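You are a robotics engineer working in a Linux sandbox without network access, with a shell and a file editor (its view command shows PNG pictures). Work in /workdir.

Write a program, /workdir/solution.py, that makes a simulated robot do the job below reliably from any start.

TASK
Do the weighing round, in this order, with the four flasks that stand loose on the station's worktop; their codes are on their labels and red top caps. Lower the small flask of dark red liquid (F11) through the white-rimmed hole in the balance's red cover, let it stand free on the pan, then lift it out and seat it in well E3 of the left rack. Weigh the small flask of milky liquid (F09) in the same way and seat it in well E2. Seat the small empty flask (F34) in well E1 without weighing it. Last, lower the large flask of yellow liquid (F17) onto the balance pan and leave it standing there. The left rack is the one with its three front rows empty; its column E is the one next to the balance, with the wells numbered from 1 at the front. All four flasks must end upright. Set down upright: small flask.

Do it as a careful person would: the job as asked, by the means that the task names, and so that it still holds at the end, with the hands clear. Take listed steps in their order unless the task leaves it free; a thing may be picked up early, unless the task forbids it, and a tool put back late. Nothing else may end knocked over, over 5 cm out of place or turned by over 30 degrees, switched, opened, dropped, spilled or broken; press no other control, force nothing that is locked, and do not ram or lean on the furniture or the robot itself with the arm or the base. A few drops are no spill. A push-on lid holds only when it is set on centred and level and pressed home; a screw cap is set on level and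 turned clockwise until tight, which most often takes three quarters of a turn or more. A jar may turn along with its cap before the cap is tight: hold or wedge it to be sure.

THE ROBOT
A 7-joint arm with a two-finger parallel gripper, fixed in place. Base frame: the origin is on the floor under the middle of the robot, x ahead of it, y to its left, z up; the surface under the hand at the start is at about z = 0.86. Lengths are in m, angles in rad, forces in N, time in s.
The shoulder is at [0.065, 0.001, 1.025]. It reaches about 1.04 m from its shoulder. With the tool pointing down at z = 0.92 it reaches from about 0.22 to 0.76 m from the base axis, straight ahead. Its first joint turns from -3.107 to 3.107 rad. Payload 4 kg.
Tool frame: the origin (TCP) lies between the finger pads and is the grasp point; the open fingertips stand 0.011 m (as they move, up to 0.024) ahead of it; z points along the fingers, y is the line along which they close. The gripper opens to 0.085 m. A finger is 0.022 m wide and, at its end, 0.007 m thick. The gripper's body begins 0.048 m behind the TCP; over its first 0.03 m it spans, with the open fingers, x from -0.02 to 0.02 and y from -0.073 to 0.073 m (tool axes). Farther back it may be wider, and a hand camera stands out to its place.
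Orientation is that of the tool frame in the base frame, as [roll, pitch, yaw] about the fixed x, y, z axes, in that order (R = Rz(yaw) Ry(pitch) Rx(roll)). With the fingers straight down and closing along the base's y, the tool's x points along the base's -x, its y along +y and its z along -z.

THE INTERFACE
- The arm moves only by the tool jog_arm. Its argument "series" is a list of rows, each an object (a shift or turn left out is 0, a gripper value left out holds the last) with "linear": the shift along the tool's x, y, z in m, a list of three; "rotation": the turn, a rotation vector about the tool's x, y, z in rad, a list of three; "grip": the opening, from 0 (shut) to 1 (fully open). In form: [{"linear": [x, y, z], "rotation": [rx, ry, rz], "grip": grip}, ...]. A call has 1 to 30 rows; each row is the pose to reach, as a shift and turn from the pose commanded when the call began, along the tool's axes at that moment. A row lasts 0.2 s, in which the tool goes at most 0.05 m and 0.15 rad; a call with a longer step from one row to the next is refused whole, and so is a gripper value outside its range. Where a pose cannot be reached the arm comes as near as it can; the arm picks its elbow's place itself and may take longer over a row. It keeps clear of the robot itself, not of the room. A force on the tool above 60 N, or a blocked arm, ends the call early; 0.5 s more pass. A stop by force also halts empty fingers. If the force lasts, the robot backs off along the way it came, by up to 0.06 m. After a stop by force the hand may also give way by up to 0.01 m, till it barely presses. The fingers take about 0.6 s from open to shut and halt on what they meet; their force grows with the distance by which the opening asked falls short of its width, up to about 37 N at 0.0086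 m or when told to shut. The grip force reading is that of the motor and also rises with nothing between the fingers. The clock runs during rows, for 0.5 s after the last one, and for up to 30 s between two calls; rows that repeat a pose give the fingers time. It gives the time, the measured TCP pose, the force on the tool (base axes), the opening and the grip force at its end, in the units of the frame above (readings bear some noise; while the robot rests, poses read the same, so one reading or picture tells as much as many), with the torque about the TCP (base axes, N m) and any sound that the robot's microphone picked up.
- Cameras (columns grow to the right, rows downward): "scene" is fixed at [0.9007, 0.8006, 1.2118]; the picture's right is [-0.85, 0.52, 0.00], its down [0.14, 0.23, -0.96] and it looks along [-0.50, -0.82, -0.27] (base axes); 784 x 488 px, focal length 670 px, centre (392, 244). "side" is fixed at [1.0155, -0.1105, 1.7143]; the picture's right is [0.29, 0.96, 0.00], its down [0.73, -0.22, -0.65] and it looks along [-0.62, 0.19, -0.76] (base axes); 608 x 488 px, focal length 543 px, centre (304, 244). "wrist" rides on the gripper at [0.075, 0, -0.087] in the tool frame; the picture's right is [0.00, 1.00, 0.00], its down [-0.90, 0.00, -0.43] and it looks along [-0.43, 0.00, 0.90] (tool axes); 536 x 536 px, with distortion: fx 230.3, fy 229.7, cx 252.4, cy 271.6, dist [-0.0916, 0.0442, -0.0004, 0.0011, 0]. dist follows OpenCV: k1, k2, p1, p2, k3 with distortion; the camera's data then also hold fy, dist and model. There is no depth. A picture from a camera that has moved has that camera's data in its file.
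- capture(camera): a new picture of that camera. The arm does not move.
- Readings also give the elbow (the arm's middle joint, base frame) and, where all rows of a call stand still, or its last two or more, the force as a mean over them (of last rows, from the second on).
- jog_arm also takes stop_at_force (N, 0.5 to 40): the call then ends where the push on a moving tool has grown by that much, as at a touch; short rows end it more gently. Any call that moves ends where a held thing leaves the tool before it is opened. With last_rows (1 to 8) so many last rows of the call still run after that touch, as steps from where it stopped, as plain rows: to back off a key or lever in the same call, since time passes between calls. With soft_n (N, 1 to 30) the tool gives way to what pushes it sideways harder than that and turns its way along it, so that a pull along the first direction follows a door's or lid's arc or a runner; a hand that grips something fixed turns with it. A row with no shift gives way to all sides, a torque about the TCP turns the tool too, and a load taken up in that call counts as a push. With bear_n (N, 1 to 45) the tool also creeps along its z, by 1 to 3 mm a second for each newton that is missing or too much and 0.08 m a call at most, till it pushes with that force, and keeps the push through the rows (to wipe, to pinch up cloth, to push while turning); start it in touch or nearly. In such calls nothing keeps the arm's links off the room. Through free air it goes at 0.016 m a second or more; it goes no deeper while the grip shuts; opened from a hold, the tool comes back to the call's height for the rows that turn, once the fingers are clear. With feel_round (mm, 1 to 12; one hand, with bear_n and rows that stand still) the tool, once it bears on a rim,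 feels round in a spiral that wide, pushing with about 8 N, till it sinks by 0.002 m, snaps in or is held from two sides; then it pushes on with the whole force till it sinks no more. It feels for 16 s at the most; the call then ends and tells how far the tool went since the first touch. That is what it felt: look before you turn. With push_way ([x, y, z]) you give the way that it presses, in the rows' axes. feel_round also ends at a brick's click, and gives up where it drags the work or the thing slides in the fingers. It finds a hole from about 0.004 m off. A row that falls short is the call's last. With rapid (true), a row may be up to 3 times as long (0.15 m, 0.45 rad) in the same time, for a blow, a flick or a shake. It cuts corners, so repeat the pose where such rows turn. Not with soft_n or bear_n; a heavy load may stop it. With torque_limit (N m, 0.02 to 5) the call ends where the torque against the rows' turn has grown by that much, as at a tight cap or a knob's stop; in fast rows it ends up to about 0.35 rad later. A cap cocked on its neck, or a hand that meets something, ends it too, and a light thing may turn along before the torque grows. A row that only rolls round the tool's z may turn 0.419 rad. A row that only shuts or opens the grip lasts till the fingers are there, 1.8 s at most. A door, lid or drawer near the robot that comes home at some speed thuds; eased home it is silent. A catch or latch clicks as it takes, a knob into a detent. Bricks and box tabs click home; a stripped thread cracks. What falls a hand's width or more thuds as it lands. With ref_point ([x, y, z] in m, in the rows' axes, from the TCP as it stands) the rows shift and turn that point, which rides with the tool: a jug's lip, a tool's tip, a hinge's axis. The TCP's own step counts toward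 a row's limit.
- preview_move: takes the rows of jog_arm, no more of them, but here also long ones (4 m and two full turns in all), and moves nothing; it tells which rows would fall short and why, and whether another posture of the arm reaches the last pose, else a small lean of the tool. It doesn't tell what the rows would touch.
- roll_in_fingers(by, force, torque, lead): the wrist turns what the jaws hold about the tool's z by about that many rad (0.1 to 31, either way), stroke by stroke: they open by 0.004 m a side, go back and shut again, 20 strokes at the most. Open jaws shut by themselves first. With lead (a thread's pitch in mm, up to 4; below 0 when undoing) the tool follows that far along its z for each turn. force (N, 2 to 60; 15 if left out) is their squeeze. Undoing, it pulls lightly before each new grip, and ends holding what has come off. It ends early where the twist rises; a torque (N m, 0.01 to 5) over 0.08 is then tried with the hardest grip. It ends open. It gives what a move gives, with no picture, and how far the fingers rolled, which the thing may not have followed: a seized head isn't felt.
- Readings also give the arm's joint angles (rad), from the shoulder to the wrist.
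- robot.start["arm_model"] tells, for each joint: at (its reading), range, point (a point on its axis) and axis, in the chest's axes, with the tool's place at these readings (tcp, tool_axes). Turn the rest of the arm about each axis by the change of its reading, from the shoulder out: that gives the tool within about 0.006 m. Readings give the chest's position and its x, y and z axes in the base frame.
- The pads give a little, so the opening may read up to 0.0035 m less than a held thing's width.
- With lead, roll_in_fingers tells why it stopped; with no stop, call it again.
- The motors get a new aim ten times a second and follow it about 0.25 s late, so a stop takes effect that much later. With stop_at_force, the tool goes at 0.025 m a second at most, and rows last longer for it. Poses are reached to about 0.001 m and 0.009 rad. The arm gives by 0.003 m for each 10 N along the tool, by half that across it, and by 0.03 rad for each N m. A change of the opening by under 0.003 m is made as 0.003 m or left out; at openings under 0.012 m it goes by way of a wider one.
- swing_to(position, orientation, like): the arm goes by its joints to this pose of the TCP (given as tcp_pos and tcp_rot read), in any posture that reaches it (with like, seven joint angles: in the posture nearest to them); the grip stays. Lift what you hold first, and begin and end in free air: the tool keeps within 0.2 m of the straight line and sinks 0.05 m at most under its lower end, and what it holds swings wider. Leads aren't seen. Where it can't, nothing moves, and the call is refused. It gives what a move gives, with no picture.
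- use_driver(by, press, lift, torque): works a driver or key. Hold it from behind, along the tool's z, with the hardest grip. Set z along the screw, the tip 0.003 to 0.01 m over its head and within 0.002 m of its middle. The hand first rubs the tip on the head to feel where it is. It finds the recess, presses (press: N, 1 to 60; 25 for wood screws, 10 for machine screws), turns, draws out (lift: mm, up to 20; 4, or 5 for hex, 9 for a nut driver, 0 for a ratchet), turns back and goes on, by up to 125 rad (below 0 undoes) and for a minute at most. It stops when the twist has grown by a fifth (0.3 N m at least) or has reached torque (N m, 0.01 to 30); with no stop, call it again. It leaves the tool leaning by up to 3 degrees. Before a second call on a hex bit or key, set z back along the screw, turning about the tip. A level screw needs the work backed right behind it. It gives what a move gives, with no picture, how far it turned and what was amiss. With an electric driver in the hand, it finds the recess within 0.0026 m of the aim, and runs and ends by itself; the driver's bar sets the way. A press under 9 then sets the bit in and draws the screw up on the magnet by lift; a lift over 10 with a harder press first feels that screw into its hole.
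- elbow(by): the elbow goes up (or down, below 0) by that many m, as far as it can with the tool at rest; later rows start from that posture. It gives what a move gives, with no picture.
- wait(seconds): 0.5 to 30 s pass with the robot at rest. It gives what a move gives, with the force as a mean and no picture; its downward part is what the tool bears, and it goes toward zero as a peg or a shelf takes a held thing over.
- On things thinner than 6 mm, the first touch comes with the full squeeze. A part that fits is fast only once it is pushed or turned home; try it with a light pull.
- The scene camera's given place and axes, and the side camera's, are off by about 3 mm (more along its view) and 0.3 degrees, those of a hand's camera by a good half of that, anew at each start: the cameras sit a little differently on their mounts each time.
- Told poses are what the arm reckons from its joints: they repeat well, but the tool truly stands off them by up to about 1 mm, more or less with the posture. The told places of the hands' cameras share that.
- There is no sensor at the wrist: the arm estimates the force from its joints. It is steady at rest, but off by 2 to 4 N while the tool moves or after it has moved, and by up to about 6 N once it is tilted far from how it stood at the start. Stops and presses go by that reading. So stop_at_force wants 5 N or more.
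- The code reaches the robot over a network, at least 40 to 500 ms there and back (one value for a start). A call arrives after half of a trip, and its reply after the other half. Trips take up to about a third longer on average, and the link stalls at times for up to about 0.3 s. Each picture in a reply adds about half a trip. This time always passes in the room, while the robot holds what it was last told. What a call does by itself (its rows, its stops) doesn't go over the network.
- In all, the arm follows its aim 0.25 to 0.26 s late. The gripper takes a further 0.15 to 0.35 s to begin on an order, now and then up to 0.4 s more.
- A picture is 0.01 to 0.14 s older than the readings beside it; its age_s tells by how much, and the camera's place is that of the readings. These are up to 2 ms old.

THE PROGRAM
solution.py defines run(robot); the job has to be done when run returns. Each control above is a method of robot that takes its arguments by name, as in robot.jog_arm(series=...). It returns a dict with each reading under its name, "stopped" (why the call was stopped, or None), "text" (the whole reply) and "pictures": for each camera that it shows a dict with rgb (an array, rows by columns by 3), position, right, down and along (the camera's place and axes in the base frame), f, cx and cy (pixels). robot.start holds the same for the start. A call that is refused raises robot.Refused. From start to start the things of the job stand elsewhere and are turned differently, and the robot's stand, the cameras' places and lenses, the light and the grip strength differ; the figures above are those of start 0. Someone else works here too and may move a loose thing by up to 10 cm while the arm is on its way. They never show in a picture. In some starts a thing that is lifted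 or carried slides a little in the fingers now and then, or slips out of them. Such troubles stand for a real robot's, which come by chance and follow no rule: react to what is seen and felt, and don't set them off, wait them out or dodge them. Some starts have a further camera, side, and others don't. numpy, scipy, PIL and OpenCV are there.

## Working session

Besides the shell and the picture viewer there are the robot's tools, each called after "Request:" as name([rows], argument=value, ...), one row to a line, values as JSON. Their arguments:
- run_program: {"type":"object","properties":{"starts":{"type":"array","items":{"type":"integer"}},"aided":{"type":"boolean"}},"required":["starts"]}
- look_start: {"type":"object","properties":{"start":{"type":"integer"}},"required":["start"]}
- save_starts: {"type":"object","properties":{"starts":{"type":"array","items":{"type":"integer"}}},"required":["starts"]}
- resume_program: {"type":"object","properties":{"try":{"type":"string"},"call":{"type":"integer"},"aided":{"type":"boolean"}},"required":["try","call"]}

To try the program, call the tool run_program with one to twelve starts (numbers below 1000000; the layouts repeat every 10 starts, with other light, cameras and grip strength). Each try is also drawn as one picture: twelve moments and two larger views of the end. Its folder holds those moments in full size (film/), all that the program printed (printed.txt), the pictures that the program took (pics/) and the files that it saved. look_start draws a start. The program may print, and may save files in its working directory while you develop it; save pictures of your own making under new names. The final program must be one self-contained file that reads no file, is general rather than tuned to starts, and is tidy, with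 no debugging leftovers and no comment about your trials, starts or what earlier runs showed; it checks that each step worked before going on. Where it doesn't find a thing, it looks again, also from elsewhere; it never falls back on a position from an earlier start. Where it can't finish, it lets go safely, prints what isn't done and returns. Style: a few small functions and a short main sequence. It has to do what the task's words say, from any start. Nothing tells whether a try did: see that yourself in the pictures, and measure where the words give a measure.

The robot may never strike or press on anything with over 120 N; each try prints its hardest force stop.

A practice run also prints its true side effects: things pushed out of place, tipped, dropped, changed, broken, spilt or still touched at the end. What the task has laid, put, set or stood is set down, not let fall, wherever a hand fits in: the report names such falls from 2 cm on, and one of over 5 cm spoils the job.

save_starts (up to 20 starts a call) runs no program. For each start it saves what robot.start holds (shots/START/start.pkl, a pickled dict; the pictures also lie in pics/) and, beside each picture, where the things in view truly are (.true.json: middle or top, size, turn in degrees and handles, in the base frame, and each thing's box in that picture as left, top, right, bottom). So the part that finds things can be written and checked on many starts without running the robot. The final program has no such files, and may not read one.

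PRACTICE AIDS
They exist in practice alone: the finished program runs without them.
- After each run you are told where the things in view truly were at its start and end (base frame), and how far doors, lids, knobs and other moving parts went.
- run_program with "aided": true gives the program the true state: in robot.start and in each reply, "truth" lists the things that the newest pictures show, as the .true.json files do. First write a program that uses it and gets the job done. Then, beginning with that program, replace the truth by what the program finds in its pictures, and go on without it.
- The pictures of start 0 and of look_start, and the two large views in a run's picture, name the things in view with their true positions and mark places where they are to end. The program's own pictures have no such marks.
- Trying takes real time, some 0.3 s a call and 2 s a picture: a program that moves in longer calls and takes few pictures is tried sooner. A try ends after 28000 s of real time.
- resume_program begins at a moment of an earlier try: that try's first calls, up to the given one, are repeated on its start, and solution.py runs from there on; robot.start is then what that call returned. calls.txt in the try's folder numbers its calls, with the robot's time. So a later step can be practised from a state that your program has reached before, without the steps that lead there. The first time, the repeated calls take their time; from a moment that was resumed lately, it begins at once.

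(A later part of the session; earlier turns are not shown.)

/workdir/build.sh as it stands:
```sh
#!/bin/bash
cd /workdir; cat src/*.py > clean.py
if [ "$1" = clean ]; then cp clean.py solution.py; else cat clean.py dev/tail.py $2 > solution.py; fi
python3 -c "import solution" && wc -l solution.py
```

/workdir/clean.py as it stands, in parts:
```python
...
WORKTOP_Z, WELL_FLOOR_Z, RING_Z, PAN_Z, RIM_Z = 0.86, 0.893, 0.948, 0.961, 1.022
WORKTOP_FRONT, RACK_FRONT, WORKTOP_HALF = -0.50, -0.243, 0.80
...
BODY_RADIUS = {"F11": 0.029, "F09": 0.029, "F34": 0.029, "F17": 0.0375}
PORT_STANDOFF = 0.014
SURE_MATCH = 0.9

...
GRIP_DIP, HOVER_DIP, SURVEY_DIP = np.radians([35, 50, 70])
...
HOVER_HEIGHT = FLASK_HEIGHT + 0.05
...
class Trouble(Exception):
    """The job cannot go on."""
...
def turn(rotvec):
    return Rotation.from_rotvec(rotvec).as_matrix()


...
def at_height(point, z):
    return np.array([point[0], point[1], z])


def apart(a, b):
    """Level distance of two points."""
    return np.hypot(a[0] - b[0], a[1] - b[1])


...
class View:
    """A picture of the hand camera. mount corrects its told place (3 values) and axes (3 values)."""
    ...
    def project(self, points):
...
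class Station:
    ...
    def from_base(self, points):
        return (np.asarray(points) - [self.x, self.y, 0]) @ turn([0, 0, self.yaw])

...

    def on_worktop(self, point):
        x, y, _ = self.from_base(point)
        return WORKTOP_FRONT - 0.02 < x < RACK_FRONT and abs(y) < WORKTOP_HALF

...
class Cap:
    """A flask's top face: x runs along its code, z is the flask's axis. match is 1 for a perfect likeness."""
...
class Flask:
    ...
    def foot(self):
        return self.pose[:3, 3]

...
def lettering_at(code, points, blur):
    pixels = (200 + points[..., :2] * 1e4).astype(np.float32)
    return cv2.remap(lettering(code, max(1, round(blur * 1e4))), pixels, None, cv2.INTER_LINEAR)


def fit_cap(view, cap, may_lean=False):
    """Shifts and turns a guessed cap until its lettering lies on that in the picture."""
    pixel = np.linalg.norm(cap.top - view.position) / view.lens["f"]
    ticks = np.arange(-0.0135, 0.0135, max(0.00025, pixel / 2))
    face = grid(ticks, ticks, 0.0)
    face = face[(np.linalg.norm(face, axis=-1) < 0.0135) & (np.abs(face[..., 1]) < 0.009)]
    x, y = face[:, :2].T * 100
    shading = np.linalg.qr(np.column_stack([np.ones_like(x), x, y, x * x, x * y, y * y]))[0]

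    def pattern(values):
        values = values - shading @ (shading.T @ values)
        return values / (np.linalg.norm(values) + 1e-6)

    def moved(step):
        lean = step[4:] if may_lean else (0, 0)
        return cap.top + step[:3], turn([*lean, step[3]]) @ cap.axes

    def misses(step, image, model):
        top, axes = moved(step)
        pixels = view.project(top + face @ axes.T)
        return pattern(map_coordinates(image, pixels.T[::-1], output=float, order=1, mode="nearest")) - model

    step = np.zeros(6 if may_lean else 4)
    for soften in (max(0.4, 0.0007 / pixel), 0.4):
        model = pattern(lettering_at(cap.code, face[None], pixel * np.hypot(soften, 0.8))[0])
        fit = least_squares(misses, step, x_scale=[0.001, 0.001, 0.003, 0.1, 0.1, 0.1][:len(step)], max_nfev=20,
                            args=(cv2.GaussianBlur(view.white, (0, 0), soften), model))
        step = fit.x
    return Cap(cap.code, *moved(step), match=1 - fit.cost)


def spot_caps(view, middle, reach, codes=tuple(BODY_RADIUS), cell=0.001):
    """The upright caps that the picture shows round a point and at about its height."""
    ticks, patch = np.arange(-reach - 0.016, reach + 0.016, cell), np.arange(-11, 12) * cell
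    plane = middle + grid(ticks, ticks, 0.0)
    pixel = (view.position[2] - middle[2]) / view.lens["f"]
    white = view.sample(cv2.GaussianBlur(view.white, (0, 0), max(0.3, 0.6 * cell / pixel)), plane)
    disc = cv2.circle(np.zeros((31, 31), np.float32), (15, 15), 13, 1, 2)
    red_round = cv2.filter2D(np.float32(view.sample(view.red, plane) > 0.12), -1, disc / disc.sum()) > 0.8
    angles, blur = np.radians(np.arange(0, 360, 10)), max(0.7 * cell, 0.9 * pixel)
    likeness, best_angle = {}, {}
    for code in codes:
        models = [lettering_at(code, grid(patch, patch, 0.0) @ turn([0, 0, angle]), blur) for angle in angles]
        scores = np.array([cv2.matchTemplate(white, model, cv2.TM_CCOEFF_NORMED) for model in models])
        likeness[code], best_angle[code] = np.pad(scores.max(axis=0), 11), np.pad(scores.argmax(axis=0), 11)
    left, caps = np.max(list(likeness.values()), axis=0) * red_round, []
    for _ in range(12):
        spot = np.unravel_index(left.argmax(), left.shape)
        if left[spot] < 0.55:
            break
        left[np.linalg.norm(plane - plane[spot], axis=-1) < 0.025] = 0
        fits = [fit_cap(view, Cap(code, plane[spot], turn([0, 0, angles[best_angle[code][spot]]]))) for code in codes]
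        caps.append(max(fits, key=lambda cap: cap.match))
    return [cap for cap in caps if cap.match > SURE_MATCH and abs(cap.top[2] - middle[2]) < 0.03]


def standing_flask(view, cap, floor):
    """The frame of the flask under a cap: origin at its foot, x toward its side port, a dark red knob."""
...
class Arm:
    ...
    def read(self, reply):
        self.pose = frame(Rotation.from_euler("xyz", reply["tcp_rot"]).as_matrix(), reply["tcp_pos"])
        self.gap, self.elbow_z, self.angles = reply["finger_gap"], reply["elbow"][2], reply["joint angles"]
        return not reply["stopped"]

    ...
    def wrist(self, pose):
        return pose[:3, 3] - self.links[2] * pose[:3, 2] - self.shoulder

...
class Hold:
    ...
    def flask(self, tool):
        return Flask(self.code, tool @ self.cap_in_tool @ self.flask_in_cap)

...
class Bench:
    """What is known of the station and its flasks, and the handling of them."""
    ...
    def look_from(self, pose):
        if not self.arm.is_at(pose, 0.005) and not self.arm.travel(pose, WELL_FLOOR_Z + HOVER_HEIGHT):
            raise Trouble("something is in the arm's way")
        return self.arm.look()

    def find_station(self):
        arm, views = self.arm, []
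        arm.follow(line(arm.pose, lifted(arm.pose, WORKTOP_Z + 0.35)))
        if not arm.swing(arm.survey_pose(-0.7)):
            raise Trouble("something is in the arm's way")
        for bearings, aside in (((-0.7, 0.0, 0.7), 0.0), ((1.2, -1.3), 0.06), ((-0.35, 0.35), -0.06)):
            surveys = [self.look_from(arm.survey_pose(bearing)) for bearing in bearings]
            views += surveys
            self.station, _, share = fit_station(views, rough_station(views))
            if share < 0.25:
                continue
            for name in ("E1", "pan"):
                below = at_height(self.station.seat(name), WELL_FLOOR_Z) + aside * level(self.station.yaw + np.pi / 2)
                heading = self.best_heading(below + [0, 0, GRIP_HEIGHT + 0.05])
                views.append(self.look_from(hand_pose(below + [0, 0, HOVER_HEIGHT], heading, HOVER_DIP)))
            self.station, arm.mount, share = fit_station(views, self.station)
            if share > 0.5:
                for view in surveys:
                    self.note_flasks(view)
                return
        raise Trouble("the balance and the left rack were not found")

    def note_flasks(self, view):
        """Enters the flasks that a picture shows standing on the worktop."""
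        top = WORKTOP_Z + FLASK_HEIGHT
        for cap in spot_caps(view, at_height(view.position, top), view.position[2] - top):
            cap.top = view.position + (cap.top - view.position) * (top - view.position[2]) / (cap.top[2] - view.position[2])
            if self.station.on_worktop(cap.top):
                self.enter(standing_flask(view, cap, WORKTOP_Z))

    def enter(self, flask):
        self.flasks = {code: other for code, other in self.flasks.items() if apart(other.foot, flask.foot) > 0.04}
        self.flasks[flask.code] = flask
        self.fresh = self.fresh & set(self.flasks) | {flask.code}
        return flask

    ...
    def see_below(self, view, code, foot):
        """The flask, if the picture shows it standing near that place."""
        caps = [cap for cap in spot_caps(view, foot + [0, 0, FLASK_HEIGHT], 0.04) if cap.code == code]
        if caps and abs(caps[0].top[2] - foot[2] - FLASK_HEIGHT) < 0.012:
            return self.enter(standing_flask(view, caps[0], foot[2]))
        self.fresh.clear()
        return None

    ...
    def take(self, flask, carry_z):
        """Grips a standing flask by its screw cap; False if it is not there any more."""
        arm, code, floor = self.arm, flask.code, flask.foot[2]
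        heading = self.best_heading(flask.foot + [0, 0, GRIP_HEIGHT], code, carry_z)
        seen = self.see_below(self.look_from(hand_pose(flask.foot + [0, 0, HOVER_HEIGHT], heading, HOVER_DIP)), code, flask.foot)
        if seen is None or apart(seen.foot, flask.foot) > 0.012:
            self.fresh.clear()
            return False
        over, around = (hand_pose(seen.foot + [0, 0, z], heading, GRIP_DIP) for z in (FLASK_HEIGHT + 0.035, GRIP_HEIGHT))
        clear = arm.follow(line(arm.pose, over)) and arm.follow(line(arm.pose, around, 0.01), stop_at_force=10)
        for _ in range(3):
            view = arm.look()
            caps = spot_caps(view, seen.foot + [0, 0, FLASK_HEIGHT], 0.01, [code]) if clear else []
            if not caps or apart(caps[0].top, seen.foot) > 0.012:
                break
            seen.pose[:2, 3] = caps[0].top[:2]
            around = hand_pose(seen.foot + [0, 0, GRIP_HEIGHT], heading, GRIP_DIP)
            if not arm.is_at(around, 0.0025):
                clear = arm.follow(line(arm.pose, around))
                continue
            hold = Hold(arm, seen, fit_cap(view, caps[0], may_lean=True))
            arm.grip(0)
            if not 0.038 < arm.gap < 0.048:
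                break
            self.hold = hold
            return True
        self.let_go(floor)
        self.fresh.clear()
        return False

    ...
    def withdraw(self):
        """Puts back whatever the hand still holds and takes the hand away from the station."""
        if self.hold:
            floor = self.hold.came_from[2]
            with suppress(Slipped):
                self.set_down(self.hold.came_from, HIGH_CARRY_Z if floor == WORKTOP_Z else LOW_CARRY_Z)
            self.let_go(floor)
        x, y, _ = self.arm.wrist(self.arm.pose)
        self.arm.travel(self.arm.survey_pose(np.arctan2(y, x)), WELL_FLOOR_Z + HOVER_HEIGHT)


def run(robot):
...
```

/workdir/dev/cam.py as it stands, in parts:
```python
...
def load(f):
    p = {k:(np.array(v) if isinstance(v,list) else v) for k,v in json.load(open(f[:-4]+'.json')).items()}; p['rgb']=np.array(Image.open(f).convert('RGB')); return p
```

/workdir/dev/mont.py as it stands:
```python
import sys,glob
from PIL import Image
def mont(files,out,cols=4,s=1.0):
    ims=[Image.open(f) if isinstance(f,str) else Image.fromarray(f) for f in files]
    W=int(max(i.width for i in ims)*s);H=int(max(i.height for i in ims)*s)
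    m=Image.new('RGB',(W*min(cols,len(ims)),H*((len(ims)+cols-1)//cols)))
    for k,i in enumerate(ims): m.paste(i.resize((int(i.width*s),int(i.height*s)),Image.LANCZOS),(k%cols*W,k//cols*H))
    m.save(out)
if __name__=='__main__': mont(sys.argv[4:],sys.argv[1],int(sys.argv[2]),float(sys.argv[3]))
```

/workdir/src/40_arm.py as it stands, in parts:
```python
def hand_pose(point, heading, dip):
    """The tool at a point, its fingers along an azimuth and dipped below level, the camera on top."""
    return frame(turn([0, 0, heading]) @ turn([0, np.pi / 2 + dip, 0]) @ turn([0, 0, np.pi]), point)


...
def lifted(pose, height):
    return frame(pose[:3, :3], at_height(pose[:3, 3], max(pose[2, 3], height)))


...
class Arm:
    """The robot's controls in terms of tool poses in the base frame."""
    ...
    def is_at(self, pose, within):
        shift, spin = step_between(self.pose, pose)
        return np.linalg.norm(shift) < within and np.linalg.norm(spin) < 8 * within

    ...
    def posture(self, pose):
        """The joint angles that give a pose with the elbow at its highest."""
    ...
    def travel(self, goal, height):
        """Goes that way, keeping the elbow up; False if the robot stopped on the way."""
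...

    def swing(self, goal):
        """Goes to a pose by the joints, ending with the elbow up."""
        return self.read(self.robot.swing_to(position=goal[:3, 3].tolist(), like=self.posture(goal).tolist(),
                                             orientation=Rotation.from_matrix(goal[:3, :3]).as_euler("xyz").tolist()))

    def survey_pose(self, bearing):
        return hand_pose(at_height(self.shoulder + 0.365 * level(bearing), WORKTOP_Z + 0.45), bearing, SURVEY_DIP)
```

```bash
cd /workdir && ls runs/005_start29/pics | head -20 | tr '\n' ' '; cat dev/cam.py; grep -n "spot_caps\|fit_station" runs/005_start29/log.txt | cut -c1-170 | head -30; python3 dev/mont.py my/s29.png 3 1 $(ls runs/005_start29/pics/*wrist.png | sed -n '3p;5p;6p;7p;8p;9p')
```

```text
000_scene.json 000_scene.png 000_side.json 000_side.png 000_wrist.json 000_wrist.png 004_wrist.json 004_wrist.png 006_wrist.json 006_wrist.png 009_wrist.json 009_wrist.png 011_wrist.json 011_wrist.png 014_wrist.json 014_wrist.png 017_wrist.json 017_wrist.png 021_wrist.json 021_wrist.png import numpy as np, cv2, pickle, json
from PIL import Image
def project(p, X):
    d = np.asarray(X, float) - p['position']
    z = d @ np.array(p['along']); z = np.where(z > 1e-3, z, np.nan)
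    x = d @ np.array(p['right']) / z; y = d @ np.array(p['down']) / z
    if p.get('dist') is not None:
        k1, k2, p1, p2, k3 = p['dist']; r2 = x*x + y*y; g = 1 + r2*(k1 + r2*(k2 + r2*k3))
        x, y = x*g + 2*p1*x*y + p2*(r2 + 2*x*x), y*g + p1*(r2 + 2*y*y) + 2*p2*x*y
    return np.stack([p['cx'] + p['f']*x, p['cy'] + p.get('fy', p['f'])*y], -1)
def rays(p, uv):
    K = np.array([[p['f'],0,p['cx']],[0,p.get('fy',p['f']),p['cy']],[0,0,1]])
    d = np.array(p['dist'] if p.get('dist') is not None else [0]*5, float)
    n = cv2.undistortPointsIter(np.asarray(uv,float).reshape(-1,1,2),K,d,None,None,(3,30,1e-8)).reshape(-1,2)
    return n[:,:1]*p['right']+n[:,1:]*p['down']+p['along']
def onplane(p, uv, z):
    r = rays(p, uv); return p['position'] + r*((z-p['position'][2])/r[:,2:])
def sample(p, X, img=None):
    uv = np.nan_to_num(project(p, X), nan=-99).clip(-99,9999).astype(np.float32)
    return cv2.remap(p['rgb'] if img is None else img, uv[...,0], uv[...,1], cv2.INTER_CUBIC)
def rect(p, c, half, z, res):
    g = np.arange(-half, half+res/2, res)
    X = np.stack(np.broadcast_arrays(c[0]-g[:,None], c[1]-g[None,:], z), -1)
    return sample(p, X)
def load(f):
    p = {k:(np.array(v) if isinstance(v,list) else v) for k,v in json.load(open(f[:-4]+'.json')).items()}; p['rgb']=np.array(Image.open(f).convert('RGB')); return p
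8:    fit_station (array([0.7477, 0.0403, 0.0018]), array([ 0.0002, -0.002 , -0.0013,  0.0004, -0.0022, -0.0005]), 0.53)
15:    fit_station (array([0.7484, 0.0415, 0.0017]), array([-0.001 , -0.0011, -0.0012,  0.0031, -0.0017, -0.0011]), 0.57)
16:    spot_caps F09 [ 0.4275 -0.1636  1.095 ] 0.936 F11 [0.4631 0.0118 1.0882] 0.938
17:    spot_caps F09 [ 0.4279 -0.1615  1.0967] 0.952 F11 [0.4632 0.0122 1.0915] 0.958
18:    spot_caps F34 [0.3714 0.3898 1.0936] 0.973 F17 [0.3016 0.2161 1.0933] 0.950 F11 [0.4621 0.0125 1.0893] 0.945
22:    spot_caps F11 [0.4625 0.0118 1.0881] 0.970
27:    spot_caps F11 [0.4626 0.0117 1.0873] 0.989
30:    spot_caps F11 [0.4626 0.0118 1.087 ] 0.988
43:    spot_caps F11 [0.749  0.0409 1.1885] 0.966
50:    spot_caps F11 [0.7489 0.041  1.1895] 0.964
55:    spot_caps F11 [0.7492 0.0413 1.1882] 0.988
71:    spot_caps F11 [0.767  0.3328 1.1208] 0.967
76:    spot_caps F09 [ 0.4276 -0.1633  1.0898] 0.937
80:    spot_caps F09 [ 0.428  -0.1633  1.0926] 0.957
85:    spot_caps F09 [ 0.4283 -0.1633  1.0923] 0.985
98:    spot_caps F09 [0.749  0.041  1.1932] 0.965
105:    spot_caps F09 [0.7489 0.0409 1.1936] 0.959
110:    spot_caps F09 [0.7491 0.0411 1.1935] 0.963
113:    spot_caps F09 [0.7492 0.0409 1.1934] 0.952
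119:    spot_caps F09 [0.6796 0.3382 1.2187] 0.947
120:    spot_caps F09 [0.6796 0.3382 1.2187] 0.947
121:    spot_caps 
122:    spot_caps 
123:    spot_caps 
124:    spot_caps 
125:    spot_caps 
126:    spot_caps 
134:    spot_caps F09 [0.6796 0.3341 1.1255] 0.954
139:    spot_caps F34 [0.3711 0.3915 1.0893] 0.962 F17 [0.3013 0.2141 1.0875] 0.927
143:    spot_caps F34 [0.3715 0.3926 1.0866] 0.962
```

View /workdir/my/s29.png

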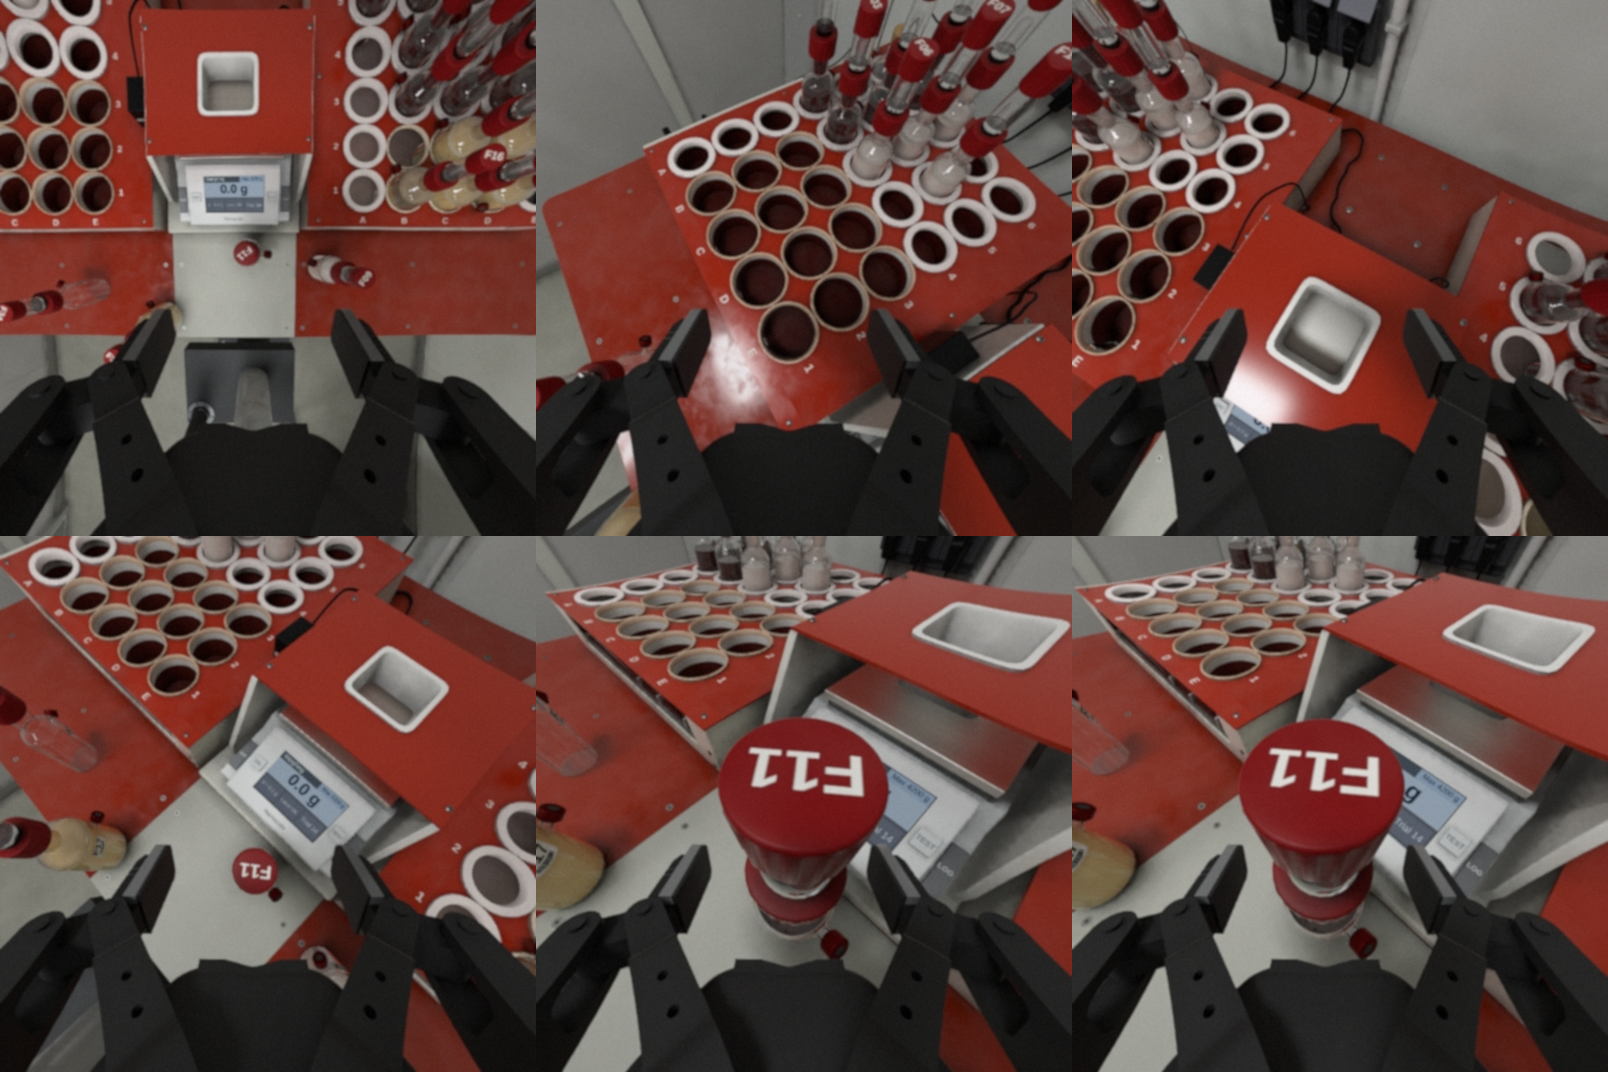

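```bash
cd /workdir && sed -n '108,120p' runs/005_start29/log.txt | cut -c1-200; grep -n capture runs/005_start29/calls.txt | sed -n '18,24p' | cut -c1-120; ls runs/005_start29/pics/*wrist.png | sed -n '19,25p'; python3 dev/mont.py my/s29b.png 3 0.7 $(ls runs/005_start29/pics/*wrist.png | sed -n '22,27p')
```

```text
#62 jog_arm w34 12 t 141.2 [0.7492, 0.0416, 1.1095] F [0.7, -0.3, 1.7] gap 0.0853 0.1 q [ 0.4  0.4  0.2  1.5  0.9  0.5 -1.3] el [0.23 0.07 1.4 ]  
#63 capture w3 [0.7217 0.0525 1.2202] [('small', [0.744, 0.049, 1.04], -151.0, 0, [0.961, 1.12]), ('vent ', [0.749, 0.039, 1.183], -151.0, 0, [1.172, 1.194])]
    spot_caps F09 [0.7491 0.0411 1.1935] 0.963
#64 jog_arm w6 1 t 142.4 [0.7506, 0.0394, 1.1102] F [-0.5, -0.2, 1.6] gap 0.0853 0.0 q [ 0.4  0.4  0.2  1.5  0.9  0.5 -1.3] el [0.23 0.07 1.41]  
#65 capture w2 [0.7237 0.0492 1.221 ] [('small', [0.744, 0.049, 1.04], -151.0, 0, [0.961, 1.12]), ('vent ', [0.749, 0.039, 1.183], -151.0, 0, [1.172, 1.194])]
    spot_caps F09 [0.7492 0.0409 1.1934] 0.952
#66 jog_arm w22 2 t 145.2 [0.7504, 0.0385, 1.1107] F [-0.3, -0.1, 1.0] gap 0.0432 23.7 q [ 0.4  0.4  0.2  1.5  0.9  0.5 -1.2] el [0.23 0.06 1.41]  
    take True
    best_heading 0
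#67 jog_arm w22 16 t 149.1 [0.6805, 0.3358, 1.1373] F [-1.5, -0.1, -1.2] gap 0.0432 23.4 q [ 0.8  0.5  0.   1.3  0.9  0.7 -1.3] el [0.21 0.13 1.4 ]  
#68 capture w3 [0.6525 0.3369 1.247 ] [('small', [0.671, 0.342, 1.066], -131.0, 1, [0.986, 1.146]), ('vent ', [0.68, 0.336, 1.209], -131.0, 1, [1.197, 1.22])]
    spot_caps F09 [0.6796 0.3382 1.2187] 0.947
    spot_caps F09 [0.6796 0.3382 1.2187] 0.947
44:44 97.4 s capture
46:46 102.7 s capture
49:49 110.5 s capture
52:52 119.1 s capture
54:54 125.1 s capture
57:57 129.4 s capture
60:60 133.5 s capture
runs/005_start29/pics/056_wrist.png
runs/005_start29/pics/059_wrist.png
runs/005_start29/pics/063_wrist.png
runs/005_start29/pics/067_wrist.png
runs/005_start29/pics/069_wrist.png
runs/005_start29/pics/073_wrist.png
runs/005_start29/pics/076_wrist.png
```

View /workdir/my/s29b.png

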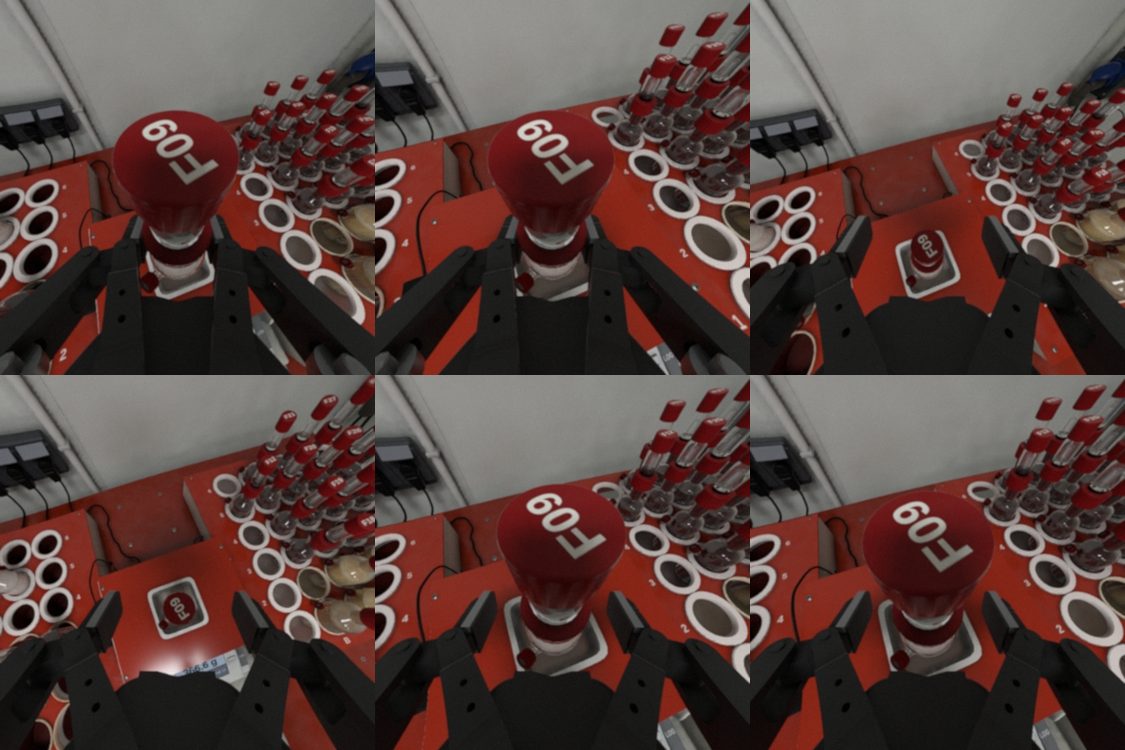

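```bash
cd /workdir && cp clean.py dev/old1.py && python3 - <<'E'
p='src/35_caps.py'; s=open(p).read()
old=s[s.index('    x, y = face[:, :2].T * 100'):s.index('def spot_caps')]
new='''    x, y = face[:, :2].T * 100

    def moved(step):
        lean = step[4:] if may_lean else (0, 0)
        return cap.top + step[:3], turn([*lean, step[3]]) @ cap.axes

    def comparison(soften, lens_blur):
        """How the picture differs from the lettering after a step, glare and shadow left aside."""
        image = cv2.GaussianBlur(view.white, (0, 0), soften)
        model = lettering_at(cap.code, face[None], pixel * np.hypot(soften, lens_blur))[0]
        light = np.linalg.qr(np.column_stack([np.ones_like(x), x, y, x * x, x * y, y * y, x * model, y * model]))[0]

        def pattern(values):
            values = values - light @ (light.T @ values)
            return values / (np.linalg.norm(values) + 1e-6)

        def misses(step):
            top, axes = moved(step)
            pixels = view.project(top + face @ axes.T).T[::-1]
            return pattern(map_coordinates(image, pixels, output=float, order=1, mode="nearest")) - pattern(model)
        return misses

    scales = np.array([0.001, 0.001, 0.003, 0.1, 0.1, 0.1][:6 if may_lean else 4])
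    rough = least_squares(comparison(max(0.4, 0.0007 / pixel), 0.9), 0 * scales, x_scale=scales, max_nfev=20).x
    misses = min((comparison(0.4, blur) for blur in (0.7, 0.9, 1.1, 1.4)), key=lambda each: np.linalg.norm(each(rough)))
    fit = least_squares(misses, rough, x_scale=scales, max_nfev=20)
    return Cap(cap.code, *moved(fit.x), match=1 - fit.cost)


'''
s=s.replace(old,new); open(p,'w').write(s)
E
./build.sh; nproc; cat > dev/t_caps2.py <<'E'
import sys,re,glob,time
sys.path[:0]=['.','dev']
import clean,old1,numpy as np
from cam import load
from multiprocessing import Pool
def one(run):
    pics=sorted(glob.glob(run+'/pics/*wrist.png'))[1:]; out=[]
    for f in pics:
        p=load(f); v=clean.View(p,np.zeros(6))
        if v.position[2]<1.4: continue
        clean.SURE_MATCH=0.5
        for c in clean.spot_caps(v,clean.at_height(v.position,1.09),v.position[2]-1.09):
            if clean.apart(c.top,[0.06,0])>0.56: continue
            m=sorted((clean.fit_cap(v,clean.Cap(k,c.top,clean.turn([0,0,a])@c.axes)).match for k in clean.BODY_RADIUS if k!=c.code for a in (0,np.pi)))
            out.append((run[-2:],f[-13:-10],c.code,c.top.round(3),round(c.match,3),round(old1.fit_cap(v,c).match,3),round(m[-1],3)))
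    return out
with Pool(4) as P: res=sum(P.map(one,sys.argv[1:]),[])
res.sort(key=lambda r:r[4])
for r in res:
    if r[4]<0.95: print(*r)
a=np.array([r[4:] for r in res if r[4]>.9]); print(len(a),np.percentile(a,[0,5,50,100],axis=0),np.percentile(a[:,0]-a[:,2],[0,5,50]))
E
time python3 dev/t_caps2.py runs/005_*
```

```text
798 solution.py
2
24 006 F09 [ 0.596 -0.112  1.092] 0.501 0.454 0.477
28 089 F09 [0.475 0.348 1.095] 0.507 0.42 0.495
23 009 F09 [0.459 0.261 1.106] 0.509 0.455 0.461
26 004 F09 [ 0.435 -0.249  1.092] 0.509 0.45 0.454
24 055 F09 [ 0.045 -0.508  1.111] 0.512 0.425 0.49
22 106 F09 [0.515 0.195 1.11 ] 0.513 0.446 0.46
23 004 F09 [ 0.468 -0.3    1.068] 0.514 0.399 0.496
21 114 F09 [0.43  0.256 1.098] 0.517 0.448 0.433
21 094 F09 [0.389 0.323 1.112] 0.518 0.488 0.491
25 054 F09 [ 0.503 -0.233  1.089] 0.519 0.385 0.49
26 058 F09 [ 0.349 -0.458  1.107] 0.52 0.436 0.478
25 006 F09 [0.53  0.151 1.107] 0.522 0.441 0.448
26 061 F09 [ 0.434 -0.036  1.095] 0.524 0.438 0.469
22 106 F09 [0.516 0.222 1.107] 0.528 0.453 0.428
22 009 F09 [0.481 0.318 1.117] 0.529 0.421 0.405
25 114 F09 [0.521 0.303 1.096] 0.529 0.465 0.499
25 057 F09 [0.518 0.257 1.107] 0.531 0.414 0.478
27 111 F09 [0.394 0.241 1.118] 0.531 0.431 0.478
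26 006 F09 [ 0.392 -0.101  1.081] 0.532 0.472 0.523
26 009 F09 [0.438 0.234 1.071] 0.535 0.558 0.529
27 004 F09 [ 0.461 -0.268  1.093] 0.535 0.319 0.452
20 006 F11 [ 0.52  -0.161  1.093] 0.538 0.399 0.514
24 004 F09 [ 0.527 -0.175  1.07 ] 0.538 0.397 0.478
24 006 F11 [0.611 0.091 1.092] 0.538 0.436 0.539
26 058 F09 [ 0.362 -0.439  1.086] 0.538 0.533 0.542
28 009 F09 [0.469 0.369 1.086] 0.538 0.471 0.517
21 114 F09 [0.433 0.357 1.083] 0.539 0.494 0.496
26 058 F11 [ 0.351 -0.253  1.115] 0.539 0.442 0.571
24 006 F09 [ 0.54  -0.154  1.098] 0.54 0.424 0.498
25 057 F09 [0.521 0.238 1.095] 0.541 0.455 0.467
25 114 F09 [0.522 0.254 1.093] 0.543 0.462 0.47
25 096 F09 [ 0.492 -0.064  1.109] 0.544 0.419 0.482
20 055 F09 [0.475 0.061 1.117] 0.545 0.4 0.482
21 094 F09 [0.394 0.402 1.097] 0.545 0.419 0.436
23 109 F09 [0.487 0.281 1.092] 0.545 0.483 0.467
24 055 F17 [-0.117 -0.529  1.108] 0.545 0.46 0.764
26 009 F09 [ 0.429 -0.019  1.115] 0.548 0.49 0.504
22 106 F09 [0.517 0.276 1.101] 0.55 0.481 0.523
26 004 F09 [0.433 0.037 1.093] 0.55 0.487 0.529
28 052 F09 [ 0.459 -0.255  1.107] 0.553 0.503 0.512
25 054 F11 [0.497 0.075 1.113] 0.558 0.318 0.583
23 091 F09 [0.466 0.326 1.081] 0.559 0.541 0.535
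25 114 F09 [0.52  0.226 1.1  ] 0.561 0.459 0.454
22 089 F09 [0.494 0.328 1.099] 0.562 0.488 0.538
20 055 F34 [ 0.478 -0.213  1.108] 0.563 0.494 0.543
21 114 F09 [0.437 0.224 1.061] 0.563 0.588 0.553
28 006 F09 [ 0.392 -0.259  1.092] 0.563 0.494 0.556
26 125 F09 [ 0.435 -0.039  1.091] 0.564 0.508 0.545
21 094 F09 [0.387 0.441 1.12 ] 0.565 0.437 0.489
23 004 F34 [ 0.461 -0.231  1.109] 0.566 0.45 0.551
27 006 F34 [ 0.397 -0.184  1.114] 0.566 0.484 0.548
23 009 F09 [0.464 0.342 1.085] 0.569 0.533 0.536
24 094 F09 [ 0.609 -0.092  1.113] 0.569 0.415 0.472
23 009 F09 [0.457 0.312 1.111] 0.572 0.492 0.51
20 006 F17 [0.475 0.208 1.107] 0.573 0.382 0.545
24 094 F09 [ 0.542 -0.16   1.109] 0.573 0.421 0.493
27 091 F09 [0.434 0.372 1.107] 0.574 0.41 0.422
29 095 F09 [0.512 0.305 1.11 ] 0.574 0.401 0.546
25 057 F09 [0.519 0.285 1.1  ] 0.575 0.471 0.531
25 114 F09 [0.521 0.274 1.092] 0.575 0.435 0.572
27 054 F34 [ 0.489 -0.164  1.065] 0.582 0.54 0.577
24 009 F09 [0.576 0.201 1.09 ] 0.583 0.439 0.564
24 006 F09 [ 0.608 -0.078  1.117] 0.586 0.418 0.478
24 006 F09 [ 0.586 -0.146  1.062] 0.586 0.429 0.494
26 006 F09 [0.377 0.212 1.107] 0.587 0.496 0.548
23 091 F09 [0.461 0.368 1.099] 0.588 0.463 0.518
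27 111 F09 [0.463 0.31  1.109] 0.588 0.46 0.454
26 004 F09 [ 0.433 -0.218  1.094] 0.592 0.574 0.562
21 004 F09 [ 0.496 -0.247  1.064] 0.599 0.475 0.546
27 009 F09 [0.466 0.334 1.082] 0.603 0.516 0.538
27 009 F09 [0.458 0.391 1.103] 0.604 0.441 0.535
21 055 F09 [ 0.499 -0.24   1.069] 0.609 0.473 0.527
25 006 F09 [0.527 0.11  1.119] 0.609 0.521 0.498
27 006 F11 [ 0.354 -0.264  1.086] 0.61 0.411 0.619
26 061 F09 [0.43  0.213 1.11 ] 0.614 0.551 0.508
20 009 F09 [0.459 0.318 1.097] 0.62 0.444 0.542
22 052 F09 [0.516 0.134 1.094] 0.62 0.503 0.616
26 006 F09 [0.554 0.124 1.104] 0.624 0.521 0.614
20 009 F09 [0.468 0.353 1.07 ] 0.627 0.473 0.545
21 006 F09 [ 0.509 -0.16   1.107] 0.629 0.463 0.521
29 006 F17 [0.432 0.194 1.073] 0.631 0.554 0.574
23 006 F34 [ 0.392 -0.24   1.07 ] 0.632 0.56 0.598
23 004 F11 [0.468 0.081 1.074] 0.634 0.452 0.643
27 009 F09 [0.465 0.375 1.078] 0.646 0.487 0.53
29 095 F09 [0.36  0.349 1.074] 0.647 0.499 0.581
22 052 F09 [0.514 0.106 1.1  ] 0.649 0.512 0.616
21 006 F09 [ 0.491 -0.184  1.099] 0.65 0.488 0.557
20 006 F17 [ 0.442 -0.296  1.084] 0.655 0.51 0.624
22 006 F09 [ 0.561 -0.19   1.091] 0.66 0.473 0.573
28 106 F11 [0.359 0.255 1.063] 0.668 0.491 0.684
22 052 F09 [ 0.526 -0.176  1.075] 0.701 0.635 0.715
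24 055 F09 [-0.023 -0.532  1.094] 0.704 0.584 0.655
29 056 F09 [0.486 0.105 1.083] 0.708 0.623 0.654
23 006 F09 [0.511 0.101 1.094] 0.716 0.515 0.609
29 009 F09 [ 0.465 -0.048  1.073] 0.72 0.56 0.696
24 004 F09 [ 0.462 -0.02   1.066] 0.741 0.678 0.746
26 006 F09 [0.479 0.105 1.09 ] 0.768 0.635 0.7
29 095 F09 [0.427 0.005 1.117] 0.774 0.611 0.719
26 125 F34 [0.542 0.285 1.119] 0.934 0.93 0.783
28 006 F34 [0.375 0.214 1.082] 0.94 0.915 0.829
28 004 F09 [ 0.479 -0.29   1.094] 0.942 0.924 0.726
28 052 F09 [ 0.48  -0.29   1.092] 0.945 0.927 0.75
28 006 F09 [ 0.479 -0.284  1.102] 0.946 0.923 0.791
26 058 F09 [ 0.374 -0.123  1.089] 0.949 0.93 0.718
116 [[0.934   0.915   0.718  ]
 [0.952   0.92775 0.77   ]
 [0.974   0.964   0.868  ]
 [0.989   0.989   0.914  ]] [0.053   0.07275 0.104  ]
real	1m30.739s
user	2m48.006s
sys	0m10.492s
```

```bash
cd /workdir && python3 - <<'E'
def sub(p,*pairs):
    s=open(p).read()
    for a,b in pairs:
        assert s.count(a)==1,(p,a,s.count(a)); s=s.replace(a,b)
    open(p,'w').write(s)
sub('src/10_head.py',('SURE_MATCH = 0.9','SURE_MATCH = 0.88'))
sub('src/30_station.py',('''    def on_worktop(self, point):
        x, y, _ = self.from_base(point)
        return WORKTOP_FRONT - 0.02 < x < RACK_FRONT and abs(y) < WORKTOP_HALF''','''    def on_worktop(self, points):
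        x, y, _ = np.moveaxis(self.from_base(points), -1, 0)
        return (x > WORKTOP_FRONT - 0.02) & (x < RACK_FRONT + 0.02) & (np.abs(y) < WORKTOP_HALF)'''))
sub('src/35_caps.py',('codes=tuple(BODY_RADIUS), cell=0.001):','codes=tuple(BODY_RADIUS), where=None, cell=0.001):'),
('''    left, caps = np.max(list(likeness.values()), axis=0) * red_round, []''','''    left, caps = np.max(list(likeness.values()), axis=0) * red_round * (where(plane) if where else 1), []'''))
sub('src/40_arm.py',('''    def swing(self, goal):
        """Goes to a pose by the joints, ending with the elbow up."""
        return self.read(self.robot.swing_to(position=goal[:3, 3].tolist(), like=self.posture(goal).tolist(),
                                             orientation=Rotation.from_matrix(goal[:3, :3]).as_euler("xyz").tolist()))
''','''    def go(self, goal):
        """Takes the empty hand to a pose, passing over all flasks."""
        if not self.is_at(goal, 0.005) and not self.travel(goal, WELL_FLOOR_Z + HOVER_HEIGHT):
            raise Trouble("something is in the arm's way")

    def swing(self, goal):
        """Goes to a pose by the joints where it can, which brings the arm back into its usual posture."""
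        with suppress(self.robot.Refused):
            self.read(self.robot.swing_to(position=goal[:3, 3].tolist(), like=self.posture(goal).tolist(),
                                          orientation=Rotation.from_matrix(goal[:3, :3]).as_euler("xyz").tolist()))

    def retreat(self):
        x, y, _ = self.wrist(self.pose)
        self.go(self.survey_pose(np.arctan2(y, x)))
'''))
sub('src/50_job.py',('''        if not self.arm.is_at(pose, 0.005) and not self.arm.travel(pose, WELL_FLOOR_Z + HOVER_HEIGHT):
            raise Trouble("something is in the arm's way")
''','''        self.arm.go(pose)
'''),('''        if not arm.swing(arm.survey_pose(-0.7)):
            raise Trouble("something is in the arm's way")
''','''        arm.swing(arm.survey_pose(-0.7))
'''),('share < 0.25','share < 0.2'),('share > 0.5','share > 0.35'),
('''                    self.note_flasks(view)
''','''                    self.note_flasks(view)
                self.fresh.clear()
'''),
('view.position[2] - top):','view.position[2] - top, where=self.station.on_worktop):'),
('''            if self.station.on_worktop(cap.top):
                self.enter(standing_flask(view, cap, WORKTOP_Z))''','''            self.enter(standing_flask(view, cap, WORKTOP_Z))'''),
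('''        seen = self.see_below(self.look_from(hand_pose(flask.foot + [0, 0, HOVER_HEIGHT], heading, HOVER_DIP)), code, flask.foot)
''','''        hover = hand_pose(flask.foot + [0, 0, HOVER_HEIGHT], heading, HOVER_DIP)
        if floor == WORKTOP_Z or abs(arm.angles[2]) > 1.3:
            arm.retreat()
            arm.swing(lifted(hover, hover[2, 3] + 0.04))
        seen = self.see_below(self.look_from(hover), code, flask.foot)
'''),
('''        x, y, _ = self.arm.wrist(self.arm.pose)
        self.arm.travel(self.arm.survey_pose(np.arctan2(y, x)), WELL_FLOOR_Z + HOVER_HEIGHT)
''','''        self.arm.retreat()
'''))
E
cat > dev/sub.py <<'E'
def sub(p,*pairs):
    s=open(p).read()
    for a,b in pairs:
        assert s.count(a)==1,(p,a,s.count(a)); s=s.replace(a,b)
    open(p,'w').write(s)
def between(p,a,b,new):
    s=open(p).read(); i=s.index(a); j=s.index(b,i) if b else len(s); open(p,'w').write(s[:i]+new+s[j:])
E
./build.sh && python3 - <<'E'
import sys,glob,pickle,time; sys.path[:0]=['/workdir','/workdir/dev']
from clean import *
from cam import load
class R: start=pickle.load(open('/workdir/shots/0/start.pkl','rb'))
b=Bench(Arm(R)); b.station=Station(.75,.04,0)
for f in sorted(glob.glob('/workdir/runs/005_start29/pics/*wrist.png'))[1:4]:
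    t=time.time(); b.note_flasks(View(load(f),np.zeros(6))); print(time.time()-t,{k:v.foot.round(3) for k,v in b.flasks.items()})
E
```

```text
809 solution.py
2.395509958267212 {'F09': array([ 0.425, -0.162,  0.86 ]), 'F11': array([0.46 , 0.009, 0.86 ])}
2.066300868988037 {'F11': array([0.461, 0.011, 0.86 ]), 'F09': array([ 0.425, -0.166,  0.86 ])}
2.0136091709136963 {'F09': array([ 0.425, -0.166,  0.86 ]), 'F34': array([0.371, 0.388, 0.86 ]), 'F17': array([0.3  , 0.213, 0.86 ]), 'F11': array([0.461, 0.011, 0.86 ])}
```

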